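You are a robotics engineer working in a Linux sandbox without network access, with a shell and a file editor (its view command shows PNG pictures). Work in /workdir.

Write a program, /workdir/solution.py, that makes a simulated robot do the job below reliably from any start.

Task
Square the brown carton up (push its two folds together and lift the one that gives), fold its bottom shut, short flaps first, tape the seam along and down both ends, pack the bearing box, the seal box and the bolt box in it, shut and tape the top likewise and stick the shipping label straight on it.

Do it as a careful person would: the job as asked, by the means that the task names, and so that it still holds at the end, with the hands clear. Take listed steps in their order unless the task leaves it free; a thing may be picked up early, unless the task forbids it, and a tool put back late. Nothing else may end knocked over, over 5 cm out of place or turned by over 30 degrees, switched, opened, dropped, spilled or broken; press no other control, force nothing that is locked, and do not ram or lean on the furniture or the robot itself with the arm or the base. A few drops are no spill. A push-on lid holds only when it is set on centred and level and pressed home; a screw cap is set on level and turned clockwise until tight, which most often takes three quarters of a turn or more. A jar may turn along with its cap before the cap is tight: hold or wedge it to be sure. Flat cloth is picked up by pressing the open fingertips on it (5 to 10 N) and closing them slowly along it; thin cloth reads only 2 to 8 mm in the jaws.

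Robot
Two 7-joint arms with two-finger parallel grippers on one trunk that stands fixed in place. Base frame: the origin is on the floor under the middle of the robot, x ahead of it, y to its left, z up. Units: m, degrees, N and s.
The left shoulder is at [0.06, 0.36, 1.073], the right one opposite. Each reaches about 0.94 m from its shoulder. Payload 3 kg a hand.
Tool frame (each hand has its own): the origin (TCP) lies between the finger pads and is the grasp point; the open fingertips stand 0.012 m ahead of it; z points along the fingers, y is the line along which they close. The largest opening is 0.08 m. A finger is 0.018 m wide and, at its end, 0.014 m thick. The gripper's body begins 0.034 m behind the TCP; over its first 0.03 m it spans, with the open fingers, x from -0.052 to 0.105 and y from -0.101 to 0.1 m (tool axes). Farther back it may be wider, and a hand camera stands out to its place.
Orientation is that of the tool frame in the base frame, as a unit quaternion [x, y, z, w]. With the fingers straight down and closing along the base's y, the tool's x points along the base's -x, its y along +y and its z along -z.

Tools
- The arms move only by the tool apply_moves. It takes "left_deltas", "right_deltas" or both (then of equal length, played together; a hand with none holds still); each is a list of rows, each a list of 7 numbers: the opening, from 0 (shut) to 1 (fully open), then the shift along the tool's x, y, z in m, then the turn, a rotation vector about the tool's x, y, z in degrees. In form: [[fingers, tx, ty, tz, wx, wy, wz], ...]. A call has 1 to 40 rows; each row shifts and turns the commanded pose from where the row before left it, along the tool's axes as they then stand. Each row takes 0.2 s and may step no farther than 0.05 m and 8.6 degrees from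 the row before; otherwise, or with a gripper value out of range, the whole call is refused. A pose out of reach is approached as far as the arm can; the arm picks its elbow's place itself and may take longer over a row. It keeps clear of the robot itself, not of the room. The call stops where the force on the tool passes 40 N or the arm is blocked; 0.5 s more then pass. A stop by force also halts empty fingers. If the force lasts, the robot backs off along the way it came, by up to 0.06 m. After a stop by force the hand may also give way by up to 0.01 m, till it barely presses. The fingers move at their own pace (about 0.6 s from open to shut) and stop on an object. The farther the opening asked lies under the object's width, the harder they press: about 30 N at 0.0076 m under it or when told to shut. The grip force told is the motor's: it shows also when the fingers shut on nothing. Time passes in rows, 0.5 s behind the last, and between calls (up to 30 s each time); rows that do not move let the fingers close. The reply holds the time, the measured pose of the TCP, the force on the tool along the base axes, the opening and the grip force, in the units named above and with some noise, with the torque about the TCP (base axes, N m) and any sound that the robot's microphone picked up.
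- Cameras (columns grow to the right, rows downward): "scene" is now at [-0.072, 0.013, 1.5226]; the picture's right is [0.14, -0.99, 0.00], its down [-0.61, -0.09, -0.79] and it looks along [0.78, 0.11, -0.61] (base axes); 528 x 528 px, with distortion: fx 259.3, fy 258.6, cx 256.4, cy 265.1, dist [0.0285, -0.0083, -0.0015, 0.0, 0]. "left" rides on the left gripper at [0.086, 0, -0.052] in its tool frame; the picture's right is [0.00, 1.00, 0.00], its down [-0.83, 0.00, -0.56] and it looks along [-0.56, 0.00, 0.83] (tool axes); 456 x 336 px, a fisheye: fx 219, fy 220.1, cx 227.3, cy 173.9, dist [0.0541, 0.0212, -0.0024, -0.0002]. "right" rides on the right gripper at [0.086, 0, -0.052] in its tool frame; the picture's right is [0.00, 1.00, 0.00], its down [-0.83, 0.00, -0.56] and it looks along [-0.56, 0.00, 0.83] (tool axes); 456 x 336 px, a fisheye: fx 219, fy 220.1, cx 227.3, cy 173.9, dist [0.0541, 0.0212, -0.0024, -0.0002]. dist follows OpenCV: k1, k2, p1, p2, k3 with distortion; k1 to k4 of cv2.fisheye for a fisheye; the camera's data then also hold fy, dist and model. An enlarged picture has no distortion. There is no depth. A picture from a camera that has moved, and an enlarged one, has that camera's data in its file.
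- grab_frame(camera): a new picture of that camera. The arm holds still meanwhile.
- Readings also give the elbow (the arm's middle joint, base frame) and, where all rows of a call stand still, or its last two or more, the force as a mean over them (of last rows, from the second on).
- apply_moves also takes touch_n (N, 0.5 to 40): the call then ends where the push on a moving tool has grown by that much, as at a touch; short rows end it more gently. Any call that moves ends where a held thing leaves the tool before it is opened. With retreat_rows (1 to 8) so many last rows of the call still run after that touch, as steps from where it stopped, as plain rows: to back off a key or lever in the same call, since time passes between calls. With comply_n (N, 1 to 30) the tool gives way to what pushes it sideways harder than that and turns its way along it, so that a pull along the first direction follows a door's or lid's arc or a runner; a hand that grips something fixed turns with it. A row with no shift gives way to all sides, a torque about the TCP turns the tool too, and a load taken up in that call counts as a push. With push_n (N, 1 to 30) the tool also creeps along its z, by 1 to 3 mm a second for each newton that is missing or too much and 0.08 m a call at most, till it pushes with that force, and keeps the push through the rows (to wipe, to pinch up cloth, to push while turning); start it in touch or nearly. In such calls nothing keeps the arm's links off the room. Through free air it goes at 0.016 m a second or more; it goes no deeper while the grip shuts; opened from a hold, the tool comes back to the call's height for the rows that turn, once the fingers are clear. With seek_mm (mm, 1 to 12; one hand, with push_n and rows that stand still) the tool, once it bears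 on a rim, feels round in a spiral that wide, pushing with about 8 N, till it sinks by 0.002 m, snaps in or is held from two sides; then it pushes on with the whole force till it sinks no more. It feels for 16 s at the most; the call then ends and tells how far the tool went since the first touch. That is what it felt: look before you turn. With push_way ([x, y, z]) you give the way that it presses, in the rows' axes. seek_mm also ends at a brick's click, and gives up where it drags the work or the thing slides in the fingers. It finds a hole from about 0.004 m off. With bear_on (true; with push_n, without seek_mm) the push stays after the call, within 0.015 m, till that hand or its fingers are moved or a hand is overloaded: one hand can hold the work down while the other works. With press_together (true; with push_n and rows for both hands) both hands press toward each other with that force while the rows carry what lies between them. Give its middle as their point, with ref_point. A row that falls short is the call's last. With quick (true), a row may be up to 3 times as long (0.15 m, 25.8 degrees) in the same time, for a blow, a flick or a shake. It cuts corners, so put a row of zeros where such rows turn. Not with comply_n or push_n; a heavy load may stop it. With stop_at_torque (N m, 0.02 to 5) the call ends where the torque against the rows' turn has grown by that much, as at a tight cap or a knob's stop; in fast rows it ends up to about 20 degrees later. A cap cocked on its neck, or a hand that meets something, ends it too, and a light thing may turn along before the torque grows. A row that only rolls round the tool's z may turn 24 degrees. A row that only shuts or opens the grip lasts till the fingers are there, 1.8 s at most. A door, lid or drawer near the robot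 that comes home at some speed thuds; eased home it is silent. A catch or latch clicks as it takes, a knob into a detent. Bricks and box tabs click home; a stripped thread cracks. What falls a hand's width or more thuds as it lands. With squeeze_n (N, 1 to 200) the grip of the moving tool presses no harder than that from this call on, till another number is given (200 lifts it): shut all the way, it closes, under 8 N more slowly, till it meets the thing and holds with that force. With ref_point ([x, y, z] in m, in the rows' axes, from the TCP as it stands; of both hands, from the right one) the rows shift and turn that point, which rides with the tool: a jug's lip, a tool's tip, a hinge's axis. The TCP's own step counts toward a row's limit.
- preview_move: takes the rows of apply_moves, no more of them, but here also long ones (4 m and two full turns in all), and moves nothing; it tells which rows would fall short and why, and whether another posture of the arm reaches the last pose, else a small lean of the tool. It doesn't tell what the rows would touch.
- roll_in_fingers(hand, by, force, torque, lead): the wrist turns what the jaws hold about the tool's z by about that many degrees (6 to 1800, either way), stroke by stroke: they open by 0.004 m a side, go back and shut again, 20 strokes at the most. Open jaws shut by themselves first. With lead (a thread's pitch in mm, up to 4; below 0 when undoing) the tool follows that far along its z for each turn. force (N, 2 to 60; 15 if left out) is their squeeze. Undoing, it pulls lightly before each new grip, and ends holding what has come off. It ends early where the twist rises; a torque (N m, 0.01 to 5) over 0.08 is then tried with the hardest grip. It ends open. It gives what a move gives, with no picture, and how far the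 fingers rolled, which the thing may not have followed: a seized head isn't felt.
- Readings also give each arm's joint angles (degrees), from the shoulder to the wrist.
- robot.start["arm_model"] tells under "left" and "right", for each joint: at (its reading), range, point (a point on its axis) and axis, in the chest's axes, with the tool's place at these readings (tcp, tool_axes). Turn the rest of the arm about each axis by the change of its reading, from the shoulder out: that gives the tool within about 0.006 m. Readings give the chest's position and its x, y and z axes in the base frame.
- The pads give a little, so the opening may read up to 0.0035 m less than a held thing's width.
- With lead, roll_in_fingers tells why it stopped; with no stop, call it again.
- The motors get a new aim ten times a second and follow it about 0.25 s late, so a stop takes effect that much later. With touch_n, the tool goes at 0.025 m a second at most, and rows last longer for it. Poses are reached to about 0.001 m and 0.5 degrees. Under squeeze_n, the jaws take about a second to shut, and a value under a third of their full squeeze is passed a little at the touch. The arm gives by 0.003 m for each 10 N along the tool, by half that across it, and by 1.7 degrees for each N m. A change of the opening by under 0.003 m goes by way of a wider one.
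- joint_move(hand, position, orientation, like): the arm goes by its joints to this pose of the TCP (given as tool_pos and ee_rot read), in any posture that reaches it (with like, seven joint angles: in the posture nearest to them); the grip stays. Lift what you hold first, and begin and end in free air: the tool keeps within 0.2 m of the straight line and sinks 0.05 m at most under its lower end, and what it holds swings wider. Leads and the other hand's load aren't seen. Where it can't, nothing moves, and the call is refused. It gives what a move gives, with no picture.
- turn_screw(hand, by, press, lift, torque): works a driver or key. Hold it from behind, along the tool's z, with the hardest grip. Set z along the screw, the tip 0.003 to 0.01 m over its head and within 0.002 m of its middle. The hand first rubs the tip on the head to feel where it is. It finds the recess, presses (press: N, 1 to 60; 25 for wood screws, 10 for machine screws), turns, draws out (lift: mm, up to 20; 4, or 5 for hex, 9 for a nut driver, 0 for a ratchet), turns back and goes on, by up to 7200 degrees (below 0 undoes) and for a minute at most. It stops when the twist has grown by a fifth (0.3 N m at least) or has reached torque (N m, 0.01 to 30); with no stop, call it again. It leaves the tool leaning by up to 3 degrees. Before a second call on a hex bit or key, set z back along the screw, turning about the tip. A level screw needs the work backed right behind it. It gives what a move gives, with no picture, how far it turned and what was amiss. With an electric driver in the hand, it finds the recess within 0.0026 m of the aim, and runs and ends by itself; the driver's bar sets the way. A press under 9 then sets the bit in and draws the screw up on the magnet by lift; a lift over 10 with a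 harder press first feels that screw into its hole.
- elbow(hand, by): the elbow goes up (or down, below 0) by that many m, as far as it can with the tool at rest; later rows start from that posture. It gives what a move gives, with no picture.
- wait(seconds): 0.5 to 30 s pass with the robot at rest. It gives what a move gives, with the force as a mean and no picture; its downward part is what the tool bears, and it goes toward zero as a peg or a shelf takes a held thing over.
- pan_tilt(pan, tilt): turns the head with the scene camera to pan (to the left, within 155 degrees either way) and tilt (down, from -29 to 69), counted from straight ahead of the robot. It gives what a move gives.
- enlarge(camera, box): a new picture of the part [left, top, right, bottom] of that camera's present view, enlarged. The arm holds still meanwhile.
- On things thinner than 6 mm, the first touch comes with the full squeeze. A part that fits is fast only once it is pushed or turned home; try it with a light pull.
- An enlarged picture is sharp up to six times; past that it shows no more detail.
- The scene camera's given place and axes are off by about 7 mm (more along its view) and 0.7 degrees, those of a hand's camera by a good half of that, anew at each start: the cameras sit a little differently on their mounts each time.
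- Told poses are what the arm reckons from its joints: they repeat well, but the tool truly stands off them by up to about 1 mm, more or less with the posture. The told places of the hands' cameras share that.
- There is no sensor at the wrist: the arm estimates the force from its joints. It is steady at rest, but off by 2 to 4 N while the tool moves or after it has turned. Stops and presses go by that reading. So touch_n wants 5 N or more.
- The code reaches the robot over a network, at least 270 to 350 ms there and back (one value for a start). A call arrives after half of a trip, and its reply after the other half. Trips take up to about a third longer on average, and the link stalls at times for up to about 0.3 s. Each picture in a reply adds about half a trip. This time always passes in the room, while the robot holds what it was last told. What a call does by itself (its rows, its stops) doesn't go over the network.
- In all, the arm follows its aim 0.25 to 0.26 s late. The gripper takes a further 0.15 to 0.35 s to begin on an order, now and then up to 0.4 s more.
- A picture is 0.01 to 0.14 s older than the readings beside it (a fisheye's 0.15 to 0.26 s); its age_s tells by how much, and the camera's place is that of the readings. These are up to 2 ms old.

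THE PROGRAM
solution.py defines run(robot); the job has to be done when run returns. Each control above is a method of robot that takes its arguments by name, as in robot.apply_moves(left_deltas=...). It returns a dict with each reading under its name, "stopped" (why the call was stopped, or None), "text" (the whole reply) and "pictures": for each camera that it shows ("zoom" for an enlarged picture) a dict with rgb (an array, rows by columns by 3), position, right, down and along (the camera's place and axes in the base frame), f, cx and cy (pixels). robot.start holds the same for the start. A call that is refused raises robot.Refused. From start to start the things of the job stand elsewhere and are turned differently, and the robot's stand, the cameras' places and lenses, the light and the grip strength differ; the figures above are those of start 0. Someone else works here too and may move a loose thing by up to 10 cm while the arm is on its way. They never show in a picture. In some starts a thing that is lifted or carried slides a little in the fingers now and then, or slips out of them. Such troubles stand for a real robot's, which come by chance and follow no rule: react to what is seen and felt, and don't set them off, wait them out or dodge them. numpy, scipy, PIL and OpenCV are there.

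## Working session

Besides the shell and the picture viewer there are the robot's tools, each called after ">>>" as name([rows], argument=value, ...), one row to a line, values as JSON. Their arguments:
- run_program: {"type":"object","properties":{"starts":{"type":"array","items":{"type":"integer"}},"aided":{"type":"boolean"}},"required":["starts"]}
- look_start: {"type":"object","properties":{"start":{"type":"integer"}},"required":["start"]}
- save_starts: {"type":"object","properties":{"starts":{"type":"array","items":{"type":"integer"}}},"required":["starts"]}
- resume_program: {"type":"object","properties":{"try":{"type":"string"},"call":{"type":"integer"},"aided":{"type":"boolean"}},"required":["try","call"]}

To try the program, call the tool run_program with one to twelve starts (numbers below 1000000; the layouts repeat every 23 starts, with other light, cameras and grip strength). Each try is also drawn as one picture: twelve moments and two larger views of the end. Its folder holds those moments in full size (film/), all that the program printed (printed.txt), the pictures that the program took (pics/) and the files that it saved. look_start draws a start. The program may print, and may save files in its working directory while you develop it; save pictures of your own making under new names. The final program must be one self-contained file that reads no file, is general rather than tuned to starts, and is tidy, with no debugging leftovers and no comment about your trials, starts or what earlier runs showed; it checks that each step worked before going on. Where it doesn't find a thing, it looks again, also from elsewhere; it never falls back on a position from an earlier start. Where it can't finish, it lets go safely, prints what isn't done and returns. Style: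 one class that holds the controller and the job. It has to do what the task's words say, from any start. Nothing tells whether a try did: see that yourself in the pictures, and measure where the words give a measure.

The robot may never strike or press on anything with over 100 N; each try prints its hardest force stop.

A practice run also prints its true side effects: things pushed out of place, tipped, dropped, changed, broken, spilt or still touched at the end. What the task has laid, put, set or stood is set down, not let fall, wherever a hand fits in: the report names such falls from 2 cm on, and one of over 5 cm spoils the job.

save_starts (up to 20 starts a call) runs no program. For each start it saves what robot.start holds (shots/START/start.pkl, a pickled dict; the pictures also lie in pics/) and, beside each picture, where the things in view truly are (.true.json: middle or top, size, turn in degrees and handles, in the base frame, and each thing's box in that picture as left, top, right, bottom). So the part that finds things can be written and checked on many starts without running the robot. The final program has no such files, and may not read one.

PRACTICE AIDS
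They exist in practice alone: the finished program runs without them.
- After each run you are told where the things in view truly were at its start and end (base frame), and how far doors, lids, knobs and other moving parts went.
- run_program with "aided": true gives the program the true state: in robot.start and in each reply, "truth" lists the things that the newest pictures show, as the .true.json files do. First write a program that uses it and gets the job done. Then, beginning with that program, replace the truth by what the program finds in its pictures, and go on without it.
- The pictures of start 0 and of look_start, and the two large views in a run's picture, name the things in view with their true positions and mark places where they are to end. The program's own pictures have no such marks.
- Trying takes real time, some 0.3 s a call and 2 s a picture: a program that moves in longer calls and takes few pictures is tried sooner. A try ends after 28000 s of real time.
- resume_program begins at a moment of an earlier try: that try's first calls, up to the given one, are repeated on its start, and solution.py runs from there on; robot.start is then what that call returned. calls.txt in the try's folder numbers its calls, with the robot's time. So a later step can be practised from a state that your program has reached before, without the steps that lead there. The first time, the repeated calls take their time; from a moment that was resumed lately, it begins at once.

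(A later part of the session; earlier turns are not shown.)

```bash
cd /workdir; ls
```

```text
__pycache__
dev
dryrun.sh
last.sh
lg.sh
mk.sh
mont.py
pics
runs
shots
solution.py
start0
summ.py
```

```bash
cd /workdir; wc -l dev/*.py; cat dev/lib.py; cat dev/box.py; cat dev/gun.py
```

```text
   41 dev/box.py
   71 dev/dry.py
   23 dev/e1.py
   10 dev/e10.py
   17 dev/e11.py
   23 dev/e12.py
   15 dev/e13.py
   11 dev/e14.py
    9 dev/e15.py
   15 dev/e16.py
   19 dev/e17.py
   12 dev/e18.py
   22 dev/e19.py
   20 dev/e2.py
   13 dev/e20.py
   14 dev/e21.py
   17 dev/e22.py
   15 dev/e23.py
   29 dev/e24.py
   24 dev/e3.py
   21 dev/e4.py
   27 dev/e5.py
   14 dev/e6.py
   11 dev/e7.py
   17 dev/e8.py
   10 dev/e9.py
   13 dev/gun.py
   48 dev/kin.py
  100 dev/lib.py
   30 dev/p1.py
   11 dev/p2.py
   22 dev/p3.py
   27 dev/p4.py
   17 dev/p5.py
   13 dev/p6.py
   29 dev/sq.py
   23 dev/sq2.py
   30 dev/viz.py
  883 total
import numpy as np, cv2, math, json, pickle
from scipy.spatial.transform import Rotation as Rot
np.set_printoptions(precision=4, suppress=True, linewidth=150)
A = lambda *a: np.array(a, float)
def unit(v): v=np.asarray(v,float); return v/np.linalg.norm(v)
def rot(axis,deg): return Rot.from_rotvec(unit(axis)*math.radians(deg)).as_matrix()
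X,Y,Z=np.eye(3)
DOWN=np.array([[-1.,0,0],[0,1,0],[0,0,-1]])
def down(yaw=0): return rot(Z,yaw)@DOWN
def frame(z,y):
    z=unit(z); y=unit(np.asarray(y,float)-z*np.dot(y,z)); return np.column_stack([np.cross(y,z),y,z])
CAM_P=A(0.086,0,-0.052); CAM_R=np.column_stack([A(0,1,0),unit(A(-0.827,0,-0.562)),unit(A(-0.562,0,0.827))])
def cam_pose(eye,target,up):
    a=unit(np.asarray(target)-eye); d=unit(-np.asarray(up,float)+a*np.dot(up,a)); r=np.cross(d,a)
    R=np.column_stack([r,d,a])@CAM_R.T
    return np.asarray(eye)-R@CAM_P,R
class B:
    def __init__(s,robot):
        s.r=robot; s.last=robot.start; s.g={h:min(1,robot.start[h+'_opening']/0.08) for h in('left','right')}
        s.truth={}; s.upd(robot.start); s.cmd={h:s.meas(h) for h in('left','right')}
    def upd(s,r):
        if 'left_tool_pos' in r: s.last=r
        tr=r.get('truth')
        if tr:
            for t in (tr['things'] if isinstance(tr,dict) else tr): s.truth[t['name']]=t
        return r
    def pose(s,h): return s.cmd[h]
    def meas(s,h): return np.array(s.last[h+'_tool_pos']),Rot.from_quat(s.last[h+'_ee_rot']).as_matrix()
    def F(s,h): return np.array(s.last[h+'_force'])
    def path(s,start,goal,n):
        (p0,R0),(p1,R1)=start,goal
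        w=Rot.from_matrix(R0.T@R1).as_rotvec()
        return [(p0+(p1-p0)*k/n,R0@Rot.from_rotvec(w*k/n).as_matrix()) for k in range(1,n+1)]
    def nsteps(s,a,b,v,w):
        return max(1,math.ceil(np.linalg.norm(b[0]-a[0])/v-1e-6),math.ceil(math.degrees(Rot.from_matrix(a[1].T@b[1]).magnitude())/w-1e-6))
    def play(s,paths,grips={},**kw):
        n=max(len(p) for p in paths.values()); 
        for h,g in grips.items():
            if g is not None: s.g[h]=g
        rows={}
        for h,P in paths.items():
            p,R=s.pose(h); rows[h]=[]
            for q,Q in list(P)+[P[-1]]*(n-len(P)):
                rows[h].append([float(s.g[h]),*map(float,R.T@(q-p)),*map(float,Rot.from_matrix(R.T@Q).as_rotvec(degrees=True))]); p,R=q,Q
        for i in range(0,n,40):
            r=s.upd(s.r.apply_moves(**{h+'_deltas':rows[h][i:i+40] for h in rows},**kw))
            for h,P in paths.items(): s.cmd[h]=P[min(len(P),i+40)-1]
            extra=[l for l in r['text'].split('\n') if not l.startswith(('t:','left_','right_','left joints','right joints','chest','head'))]
            extra=[l for l in extra if l and not l.startswith('stops so far')]
            if extra: print('   TEXT',extra); s.arms()
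            s.ymax=max(getattr(s,'ymax',0),r['left_elbow'][1])
            if r['stopped']:
                s.cmd={h:s.meas(h) for h in s.cmd}; break
            if 'out of reach' in r['text']: raise RuntimeError('reach '+str(r['left_joint angles'])+str(r['right_joint angles']))
        return r
    def go(s,left=None,right=None,v=0.04,w=8,gl=None,gr=None,**kw):
        way={h:(g if isinstance(g,list) else [g]) for h,g in(('left',left),('right',right)) if g is not None}
        cur={h:s.pose(h) for h in way}; paths={h:[] for h in way}
        for i in range(max(len(x) for x in way.values())):
            goal={}
            for h in way:
                g=way[h][min(i,len(way[h])-1)]
                goal[h]=(np.asarray(g[0],float),g[1]) if isinstance(g,tuple) else (np.asarray(g,float),cur[h][1])
            n=max(s.nsteps(cur[h],goal[h],v,w) for h in way)
            for h in way: paths[h]+=s.path(cur[h],goal[h],n)
            cur=goal
        return s.play(paths,{'left':gl,'right':gr},**kw)
    def grip(s,h,g,n=1,**kw):
        s.g[h]=g
        return s.upd(s.r.apply_moves(**{h+'_deltas':[[g,0,0,0,0,0,0]]*n},**kw))
    def jm(s,h,p,R,like=None):
        kw={'like':list(map(float,like))} if like is not None else {}
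        r=s.upd(s.r.joint_move(hand=h,position=list(map(float,p)),orientation=list(map(float,Rot.from_matrix(R).as_quat())),**kw)); s.cmd[h]=s.meas(h); return r
    def project(s,pic,P):
        d=np.asarray(P,float)-pic['position']; x,y,z=d@pic['right'],d@pic['down'],d@pic['along']
        if pic.get('model')=='fisheye':
            r=np.hypot(x,y); th=np.arctan2(r,z); k=pic['dist']; td=th*(1+k[0]*th**2+k[1]*th**4+k[2]*th**6+k[3]*th**8)
            a,b=x/r*td,y/r*td
        else:
            a,b=x/z,y/z
            if 'dist' in pic:
                k=pic['dist']; r2=a*a+b*b; f=1+k[0]*r2+k[1]*r2*r2
                a,b=a*f+2*k[2]*a*b+k[3]*(r2+2*a*a),b*f+k[2]*(r2+2*b*b)+2*k[3]*a*b
        return np.stack([pic['cx']+pic['f']*a,pic['cy']+pic.get('fy',pic['f'])*b],-1)
    def frame_(s,cam): return s.upd(s.r.grab_frame(camera=cam))['pictures'][cam]
    def zoom(s,cam,box): return s.upd(s.r.enlarge(camera=cam,box=[int(x) for x in box]))['pictures']['zoom']
    def scene_zoom(s,P,half=60):
        if not hasattr(s,'sc'): s.sc=s.r.start.get('pictures',{}).get('scene') or s.frame_('scene')
        u,v=s.project(s.sc,P); return s.zoom('scene',[u-half,v-half,u+half,v+half])
    def show(s,tag='',hs=('left','right')):
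        L=s.last
        print(tag,'t',L['t'],*[f"| {h[0]} p{np.array(L[h+'_tool_pos'])} e{np.round((np.array(L[h+'_tool_pos'])-s.cmd[h][0])*1000,1)} F{np.array(L[h+'_force'])} o{L[h+'_opening']}" for h in hs])
    def arms(s,tag=''): print('   ',tag,*[f"{h[0]} q{np.round(s.last[h+'_joint angles']).astype(int)} el{np.array(s.last[h+'_elbow'])}" for h in('left','right')])
    def carton(s):
        T=s.truth; g=lambda n:T.get('brown carton '+n,{}).get('now')
        print('    walls',g('left wall'),g('right wall'),'bot LRFB',[g(f'{w} bottom flap') for w in('left','right','front','back')],'top',[g(f'{w} top flap') for w in('left','right','front','back')],[T.get('brown carton',{}).get(k) for k in('centre','yaw','tilt')])
_LOG=[]
def log(*a):
    _LOG.append(' '.join(str(x) for x in a)); open('log.txt','w').write('\n'.join(_LOG)+'\n')
print=log
L,W,H,FL,TH=0.21,0.15,0.101,0.075,0.0036
def play2(b,P,**kw): return b.play({'left':[p[0] for p in P],'right':[p[1] for p in P]},**kw)
def tip_pose(tip,R,edge=(0,0)):
    """pose that puts a point of the fingertip's end face (edge: tool x, y) at tip"""
    return np.asarray(tip,float)-R@A(edge[0],edge[1],0.012),R
def clamp(c,e,up,half,lean=45):
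    """both hands on the walls at c+-e*half (left at +e); up: where the wrists go in the wall's plane"""
    out=[]
    for s in(1,-1):
        o=s*e; z=-(o*math.sin(math.radians(lean))+up*math.cos(math.radians(lean))); xx=o*math.cos(math.radians(lean))-up*math.sin(math.radians(lean))
        R=np.column_stack([xx,np.cross(z,xx),z]); out.append(tip_pose(c+o*half,R,(-0.009,0)))
    return out
def flap_pose(hinge,o,f,r,lean,side,gap=0.0):
    """shut fingers on a flap (hinge middle, o: outward, f: fold angle); closing axis in the sweep plane, camera toward side"""
    fr=math.radians(f); d=-o*math.sin(fr)+Z*math.cos(fr); n=o*math.cos(fr)+Z*math.sin(fr)
    z=-(o*math.sin(math.radians(lean))+Z*math.cos(math.radians(lean))); R=np.column_stack([side,np.cross(z,side),z])
    return tip_pose(hinge+d*r+n*(TH+gap+0.014*abs(R[:,1]@n)),R)
def hv(psi): return A(math.cos(math.radians(psi)),math.sin(math.radians(psi)),0)
def go2(b,P,**kw): return b.go(left=P[0],right=P[1],**kw)
def chk(b,tag):
    if type(b.r).__name__=='Dry': print(b.r.report(tag))
    else: b.show(tag); b.carton()
def swing(b,c0,p0,c1,p1,ztop):
    """right hand pinches the near long flap and slides the carton round"""
    P=lambda c,p,dz=0:(A(c[0],c[1],ztop+FL-0.015+dz)-hv(p)*(W/2+TH/2),down(p+90))
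    b.go(right=P(c0,p0,0.07),gr=0.5); b.go(right=P(c0,p0),v=0.02); b.grip('right',0)
    b.go(right=[P(c0+(c1-c0)*k,p0+(p1-p0)*k,0.001) for k in np.linspace(0,1,13)],v=0.01); b.grip('right',0.5); b.go(right=P(c1,p1,0.07))
def lean_R(o,lean):
    """camera toward o, wrist leaning toward o"""
    l=math.radians(lean); z=-(o*math.sin(l)+Z*math.cos(l)); x=o*math.cos(l)-Z*math.sin(l); return np.column_stack([x,np.cross(z,x),z])
def pad_pose(hinge,o,f,r,lean,gap=0.0):
    fr=math.radians(f); d=-o*math.sin(fr)+Z*math.cos(fr); n=o*math.cos(fr)+Z*math.sin(fr); R=lean_R(o,lean)
    return tip_pose(hinge+d*r+n*(TH+gap+0.009*abs(R[:,0]@n)),R)
def edge_pose(hinge,o,f,lean,over=0.0,xoff=0.0):
    """end faces of the open fingers on the outer corner of a flap's free edge"""
    fr=math.radians(f); d=-o*math.sin(fr)+Z*math.cos(fr); n=o*math.cos(fr)+Z*math.sin(fr)
    return tip_pose(hinge+d*(FL-over)+n*TH,lean_R(o,lean),(xoff,0))
def true_carton(b):
    if type(b.r).__name__=='Dry': return A(0.66,-0.07,0.866),65
    T=b.truth['brown carton']; psi=T['yaw']+90
    return A(*T['centre'])+hv(psi)*0.0768,psi
ROLLER=A(-0.175,-0.033,0)
def gun_pose(c,n,w,th):
    """roller centre c, n: direction into the surface, w: from gun toward wrist, th: lean"""
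    u=rot(w,-th)@unit(n); v=np.cross(w,u); R=np.column_stack([-u,v,-np.asarray(w,float)])
    return np.asarray(c,float)-R@ROLLER,R
def pick_gun(b,H0=A(0.665,-0.389,0.769),yaw=10):
    for k in range(3):
        R=down(yaw); H=H0-R[:,0]*0.055
        b.go(right=[(H+A(0,0,0.12),R)],gr=1)
        b.go(right=(H,R),v=0.015); b.grip('right',0); b.go(right=H+A(0,0,0.2),v=0.03)
        b.upd(b.r.wait(seconds=1)); print("pick",b.last["right_opening"],b.last["right_grip_force"],b.F("right"),b.last["right_torque"],b.truth["blue tape gun"])
        if b.last['right_opening']>0.015: return
        b.frame_('right'); g=b.truth['blue tape gun']; print(g); H0=A(*g['handles'][0]); yaw=g['yaw']
```

```bash
cd /workdir; cat dev/dry.py dev/kin.py dev/sq2.py dev/e24.py; cat dryrun.sh mk.sh lg.sh
```

```text
"""kinematic stand-in for the robot: min-norm tracking + clearances"""
import sys; sys.path.insert(0,'/workdir/dev')
import numpy as np, pickle
from scipy.spatial.transform import Rotation as Rot
from kin import ARM
HS=('left','right')
def step(arm,q,p,R,its=5):
    for i in range(its):
        a,B,Pt,Ax=arm.fk(q,True)
        e=np.r_[p-a,0.3*Rot.from_matrix(R@B.T).as_rotvec()]
        if np.linalg.norm(e)<2e-5: break
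        J=np.vstack([np.cross(Ax,a-Pt).T,0.3*Ax.T]); w=np.ones(7)
        for k in range(3):
            d=np.degrees((J*w).T@np.linalg.solve((J*w)@J.T+1e-4*np.eye(6),e))
            bad=((q+d<arm.rng[:,0])|(q+d>arm.rng[:,1]))&(w>0)
            if not bad.any(): break
            w[bad]=0
        q=np.clip(q+d,arm.rng[:,0],arm.rng[:,1])
    a,B=arm.fk(q)
    return q,np.linalg.norm(p-a)+0.1*Rot.from_matrix(R@B.T).magnitude()
def balls(arm,q):
    p,R,P,Ax=arm.fk(q,True); out=[]
    seg=lambda a,b,r,n:[(*(a+(b-a)*k/(n-1)),r) for k in range(n)]
    out+=seg(P[0],P[2],0.07,4)+seg(P[3],P[4],0.065,7)+[(*P[3],0.09),(*P[6],0.055)]+seg(p-R[:,2]*0.13,p-R[:,2]*0.25,0.05,3)
    out+=seg(p+R@[0,-0.075,-0.065],p+R@[0,0.075,-0.065],0.033,5)+[(*(p+R@[0.09,0,-0.068]),0.024),(*(p+R@[-0.04,0,-0.064]),0.022)]
    return np.array(out)
class Refused(Exception): pass
class Dry:
    Refused=Refused
    def __init__(s,q=None,start=9):
        st=pickle.load(open(f'/workdir/shots/{start}/start.pkl','rb'))
        s.q={h:np.array(q[h] if q else st[h+'_joint angles'],float) for h in HS}; s.g={h:1 for h in HS}; s.t=0
        s.cmd={h:ARM[h].fk(s.q[h]) for h in HS}; s.reset(); s.start=dict(s.reply(),arm_model=st['arm_model'])
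    def reset(s): s.st=dict(lm=999,rm=999,lj=0,rj=0,lq4=999,rq4=999,ely=0,gap=9,err=0,lq6=999,rq6=999)
    def note(s):
        st=s.st
        for h in HS:
            a=ARM[h]; m=np.minimum(s.q[h]-a.rng[:,0],a.rng[:,1]-s.q[h])
            if m.min()<st[h[0]+'m']: st[h[0]+'m']=m.min(); st[h[0]+'j']=m.argmin()+1
            st[h[0]+'q4']=min(st[h[0]+'q4'],s.q[h][3]); st[h[0]+'q6']=min(st[h[0]+'q6'],s.q[h][5])
        st['ely']=max(st['ely'],ARM['left'].fk(s.q['left'],True)[2][3][1])
        a,b=[balls(ARM[h],s.q[h]) for h in HS]
        st['gap']=min(st['gap'],(np.linalg.norm(a[:,None,:3]-b[None,:,:3],axis=2)-a[:,None,3]-b[None,:,3]).min())
    def report(s,tag=''):
        t=s.st; o=f"{tag:14s} marg L{t['lm']:.0f}(j{t['lj']}) R{t['rm']:.0f}(j{t['rj']}) q4 {t['lq4']:.0f}/{t['rq4']:.0f} q6 {t['lq6']:.0f}/{t['rq6']:.0f} ely {t['ely']:.2f} gap {t['gap']*1000:.0f} err {t['err']*1000:.0f} | "+' '.join(str(np.round(s.q[h]).astype(int).tolist()).replace(' ','') for h in HS); s.reset(); return o
    def reply(s):
        r={'t':s.t,'stopped':None,'text':''}
        for h in HS:
            p,R,P,_=ARM[h].fk(s.q[h],True)
            r.update({h+'_tool_pos':p.tolist(),h+'_ee_rot':Rot.from_matrix(R).as_quat().tolist(),h+'_force':[0,0,0],h+'_torque':[0,0,0],h+'_opening':max(0.022,0.08*s.g[h]),h+'_grip_force':0,h+'_joint angles':s.q[h].tolist(),h+'_elbow':P[3].tolist()})
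        return r
    def apply_moves(s,left_deltas=None,right_deltas=None,**kw):
        rows={h:d for h,d in zip(HS,(left_deltas,right_deltas)) if d}
        for i in range(len(next(iter(rows.values())))):
            for h,d in rows.items():
                r=d[i]; assert np.linalg.norm(r[1:4])<=0.0501 and np.linalg.norm(r[4:])<=8.61,('row too long',h,i,r)
                p,R=s.cmd[h]; s.cmd[h]=(p+R@r[1:4],R@Rot.from_rotvec(r[4:],degrees=True).as_matrix()); s.g[h]=r[0]
                s.q[h],e=step(ARM[h],s.q[h],*s.cmd[h]); s.st['err']=max(s.st['err'],e)
            s.note(); s.t+=0.2
        s.t+=0.9; return s.reply()
    def wait(s,seconds): s.t+=seconds; return s.reply()
    def elbow(s,hand,by):
        arm=ARM[hand]; z=lambda q:arm.fk(q,True)[2][3][2]; q=s.q[hand]; goal=z(q)+by
        for k in range(150):
            a,B,Pt,Ax=arm.fk(q,True); n=np.linalg.svd(np.vstack([np.cross(Ax,a-Pt).T,Ax.T]))[2][-1]*2
            if (z(q+n)-z(q))*by<0: n=-n
            q2,e=step(arm,q+n,*s.cmd[hand])
            if (z(q2)-z(q))*np.sign(by)<2e-5 or e>1e-3 or arm.marg(q2)<2: break
            q=q2
            if (z(q)-goal)*by>=0: break
        s.q[hand]=q; s.note(); return s.reply()
import pickle, numpy as np
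from scipy.spatial.transform import Rotation as Rot
from scipy.optimize import least_squares
_st=pickle.load(open('/workdir/shots/0/start.pkl','rb'))
class Arm:
    def __init__(s,h):
        m=_st['arm_model'][h]; s.h=h
        s.at=np.array(m['at']); s.rng=np.array(m['range'],float); s.pt=np.array(m['point'])+[0,0,1.073]
        s.ax=np.array(m['axis']); s.ax/=np.linalg.norm(s.ax,axis=1)[:,None]
        s.tcp=np.array(m['tcp'])+[0,0,1.073]; s.R=Rot.from_matrix(np.array(m['tool_axes']).T).as_matrix()
    def fk(s,q,full=False):
        R=np.eye(3);t=np.zeros(3);P=[];Ax=[]
        for i in range(7):
            P.append(R@s.pt[i]+t);Ax.append(R@s.ax[i])
            a=np.radians(q[i]-s.at[i]);k=s.ax[i];K=np.array([[0,-k[2],k[1]],[k[2],0,-k[0]],[-k[1],k[0],0]])
            r=np.eye(3)+np.sin(a)*K+(1-np.cos(a))*K@K
            t=t+R@(s.pt[i]-r@s.pt[i]);R=R@r
        if full: return R@s.tcp+t,R@s.R,np.array(P),np.array(Ax)
        return R@s.tcp+t,R@s.R
    def ik(s,p,R,q0=None,it=60,margin=4):
        q=np.array(s.at if q0 is None else q0,float); mid=s.rng.mean(1); half=(s.rng[:,1]-s.rng[:,0])/2
        for k in range(it):
            a,B,P,Ax=s.fk(q,True)
            e=np.r_[p-a,0.3*Rot.from_matrix(R@B.T).as_rotvec()]
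            J=np.vstack([np.cross(Ax,a-P).T,0.3*Ax.T])
            u=(q-mid)/half; w=1/(1+30*np.abs(u)**12)
            Ji=(J*w).T@np.linalg.inv((J*w)@J.T+1e-4*np.eye(6))
            n=np.linalg.norm(e); e=e*min(1,0.08/max(n,1e-9))
            g=-0.15*u**3*(k<it-10)
            q=np.clip(q+np.degrees(Ji@e+(np.eye(7)-Ji@J)@g),s.rng[:,0]+margin,s.rng[:,1]-margin)
        a,B=s.fk(q)
        return q,np.linalg.norm(p-a),np.degrees(Rot.from_matrix(R@B.T).magnitude())
    def sols(s,p,R,n=12,seed=0):
        rg=np.random.default_rng(seed);out=[]
        for i in range(n):
            q0=s.at if i==0 else rg.uniform(s.rng[:,0]*0.7,s.rng[:,1]*0.7)
            q,e,a=s.ik(p,R,q0,80)
            if e<0.002 and a<0.5 and not any(np.abs(q-o).max()<15 for o in out): out.append(q)
        return out
    def marg(s,q): return np.minimum(q-s.rng[:,0],s.rng[:,1]-q).min()
ARM={h:Arm(h) for h in('left','right')}
if __name__=='__main__':
    np.set_printoptions(precision=3,suppress=True)
    for k in (1,5):
        st=pickle.load(open(f'/workdir/shots/{k}/start.pkl','rb'))
        for h in ARM: print(ARM[h].fk(st[h+'_joint angles'])[0],st[h+'_tool_pos'])
    print(ARM['right'].fk([0,0,0,90,0,90,0],True))
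    print(ARM['left'].fk([0,0,0,90,0,90,0],True))
L,W=0.21,0.15
def level(a):
    ar=math.radians(a); return math.degrees(math.atan2(L*math.sin(ar),W+L*math.cos(ar)))
def corners(a,rho,yM):
    c=A(-W*math.cos(math.radians(rho)),W*math.sin(math.radians(rho))); aa=A(L*math.cos(math.radians(a-rho)),L*math.sin(math.radians(a-rho)))
    b=A(yM-(c[0]+aa[0])/2,0.7436); return b+aa,b,b+c
def pinch(a,rho,x,yM,pre,tl=0,tr=0,lift=0):
    pa,pb,pc=corners(a,rho,yM); d=unit(pa-pc); e=0.0036*math.sin(math.radians(a)/2)-0.0005-pre
    pa=pa+d*e; pc=pc-d*e
    RL=rot(X,-tl)@down(-90); RR=rot(X,tr)@down(90); zt=np.interp(a,[5,30],[0.0045,0.0])
    pL=A(x,pa[0],pa[1]+lift)-RL@A(-0.009,0,zt); pR=A(x,pc[0],pc[1]+lift)-RR@A(-0.009,0,zt)
    pL[2]=max(pL[2],0.753); pR[2]=max(pR[2],0.753)
    return (pL,RL),(pR,RR)
PRE=lambda a:np.interp(a,[2,6,12,25,45],[0.016,0.016,0.011,0.007,0.003])
def opening(a,x,yM,pre=None):
    return pinch(a,level(a)*np.interp(a,[12,45],[0,1]),x,yM,PRE(a) if pre is None else pre,np.interp(a,[40,110],[0,25]),np.interp(a,[60,110],[0,10]),np.interp(a,[12,45],[0,0.004]))
def play2(b,P,**kw): return b.play({'left':[p[0] for p in P],'right':[p[1] for p in P]},**kw)
def square(b,x,yM,top=100):
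    b.go(right=(A(x,yM-0.2,0.85),down(90)),left=(A(x,yM+0.2,0.85),down(-90)),gl=0.6,gr=0.6)
    l,r=opening(2,x,yM,-0.006)
    b.go(left=l[0]+A(0,0,0.01),right=r[0]+A(0,0,0.01),v=0.02); b.go(left=l,right=r,v=0.003)
    l,r=opening(2,x,yM); b.go(left=l,right=r,v=0.004)
    play2(b,[opening(a,x,yM) for a in [*range(3,12),*range(12,top+1,3)]])
def run(robot):
    b=B(robot); c=A(0.669,-0.078,0.866); psi=65; h=hv(psi); t=np.cross(Z,h); real=type(robot).__name__!='Dry'
    b.g['right']=0; b.arms()
    b.go(left=[b.pose('left')[0]+Z*0.05+h*0.03,(A(0.6,0.25,1.08),down(-60))]); chk(b,'left off')
    R=down(10); Hd=A(0.665,-0.389,0.769)-R[:,0]*0.060
    b.go(right=[(A(0.72,-0.36,1.10),rot(np.cross(Z,hv(45)),-50)@down(45)),(Hd+Z*0.16,R)],v=0.02,w=5); chk(b,'flat')
    b.go(right=Hd+Z*0.03,v=0.02); b.go(right=Hd+Z*0.002,v=0.005); b.grip('right',0.6); chk(b,'set'); b.go(right=Hd+Z*0.15)
    if real: print(b.truth['blue tape gun'])
    def cl(c,p,half,psi=psi):
        h=hv(psi); t=np.cross(Z,h); return clamp(c,h,Z*math.cos(math.radians(p))+t*math.sin(math.radians(p)),half)
    hw=W/2+TH
    P=cl(c,65,hw+0.03); go2(b,[(p+Z*0.14,R) for p,R in P],gl=1,gr=1); go2(b,P); chk(b,'beside')
    go2(b,cl(c,65,hw-0.005),v=0.01); chk(b,'clamped')
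    c1=A(0.68,-0.04,0.92)
    go2(b,cl(c+Z*0.05,65,hw-0.005),v=0.02)
    play2(b,[cl(c+Z*0.05+(c1-c-Z*0.05)*k,65-90*k,hw-0.005,psi+15*k) for k in np.linspace(0,1,20)]); chk(b,'tipped')
    c2=A(0.68,-0.04,0.74+L/2+TH)
    go2(b,cl(c2+Z*0.01,-25,hw-0.005,80),v=0.02); go2(b,cl(c2,-25,hw-0.005,80),v=0.004); chk(b,'down')
    go2(b,cl(c2,-25,hw+0.02,80),v=0.01); chk(b,'tower')
    if real: b.scene_zoom(c2,60)
    c3=c2+Z*0.015; play2(b,[cl(c2+Z*0.015*k,-25+90*k,hw+0.02,80) for k in np.linspace(0,1,13)]); chk(b,'beside')
    go2(b,cl(c3,65,hw-0.005,80),v=0.01); chk(b,'clamped')
    go2(b,cl(c3+Z*0.04,65,hw-0.005,80),v=0.02)
    c4=A(0.66,-0.09,0.74+TH+H/2)
    t80=np.cross(Z,hv(80)); 
    play2(b,[cl(c3+Z*0.04+(c4-t*0.015+Z*0.06-c3-Z*0.04)*k,65-90*k,hw-0.005,80-15*k) for k in np.linspace(0,1,20)]); chk(b,'tipped')
    go2(b,cl(c4-t*0.015+Z*0.01,-25,hw-0.005),v=0.02); go2(b,cl(c4-t*0.015,-25,hw-0.005),v=0.004); chk(b,'down')
    go2(b,cl(c4-t*0.015,-25,hw+0.02),v=0.01); chk(b,'upright')
    if real: b.scene_zoom(c2,60)
#!/bin/bash
# dryrun.sh "qleft" "qright": runs solution.py on the kinematic stand-in
cd /tmp; python3 - "$@" <<'P'
import sys,runpy; sys.path.insert(0,'/workdir/dev'); import dry
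q={h:eval(a) for h,a in zip(('left','right'),sys.argv[1:])} or None
try: runpy.run_path('/workdir/solution.py')['run'](dry.Dry(q))
finally: print(open('log.txt').read())
P
#!/bin/bash
cat /workdir/dev/lib.py "$@" > /workdir/solution.py; python3 -m py_compile /workdir/solution.py
#!/bin/bash
cd $(/workdir/last.sh $2); cat log.txt | cut -c1-${1:-220}; tail -5 printed.txt | grep -i -B3 -A3 error
```

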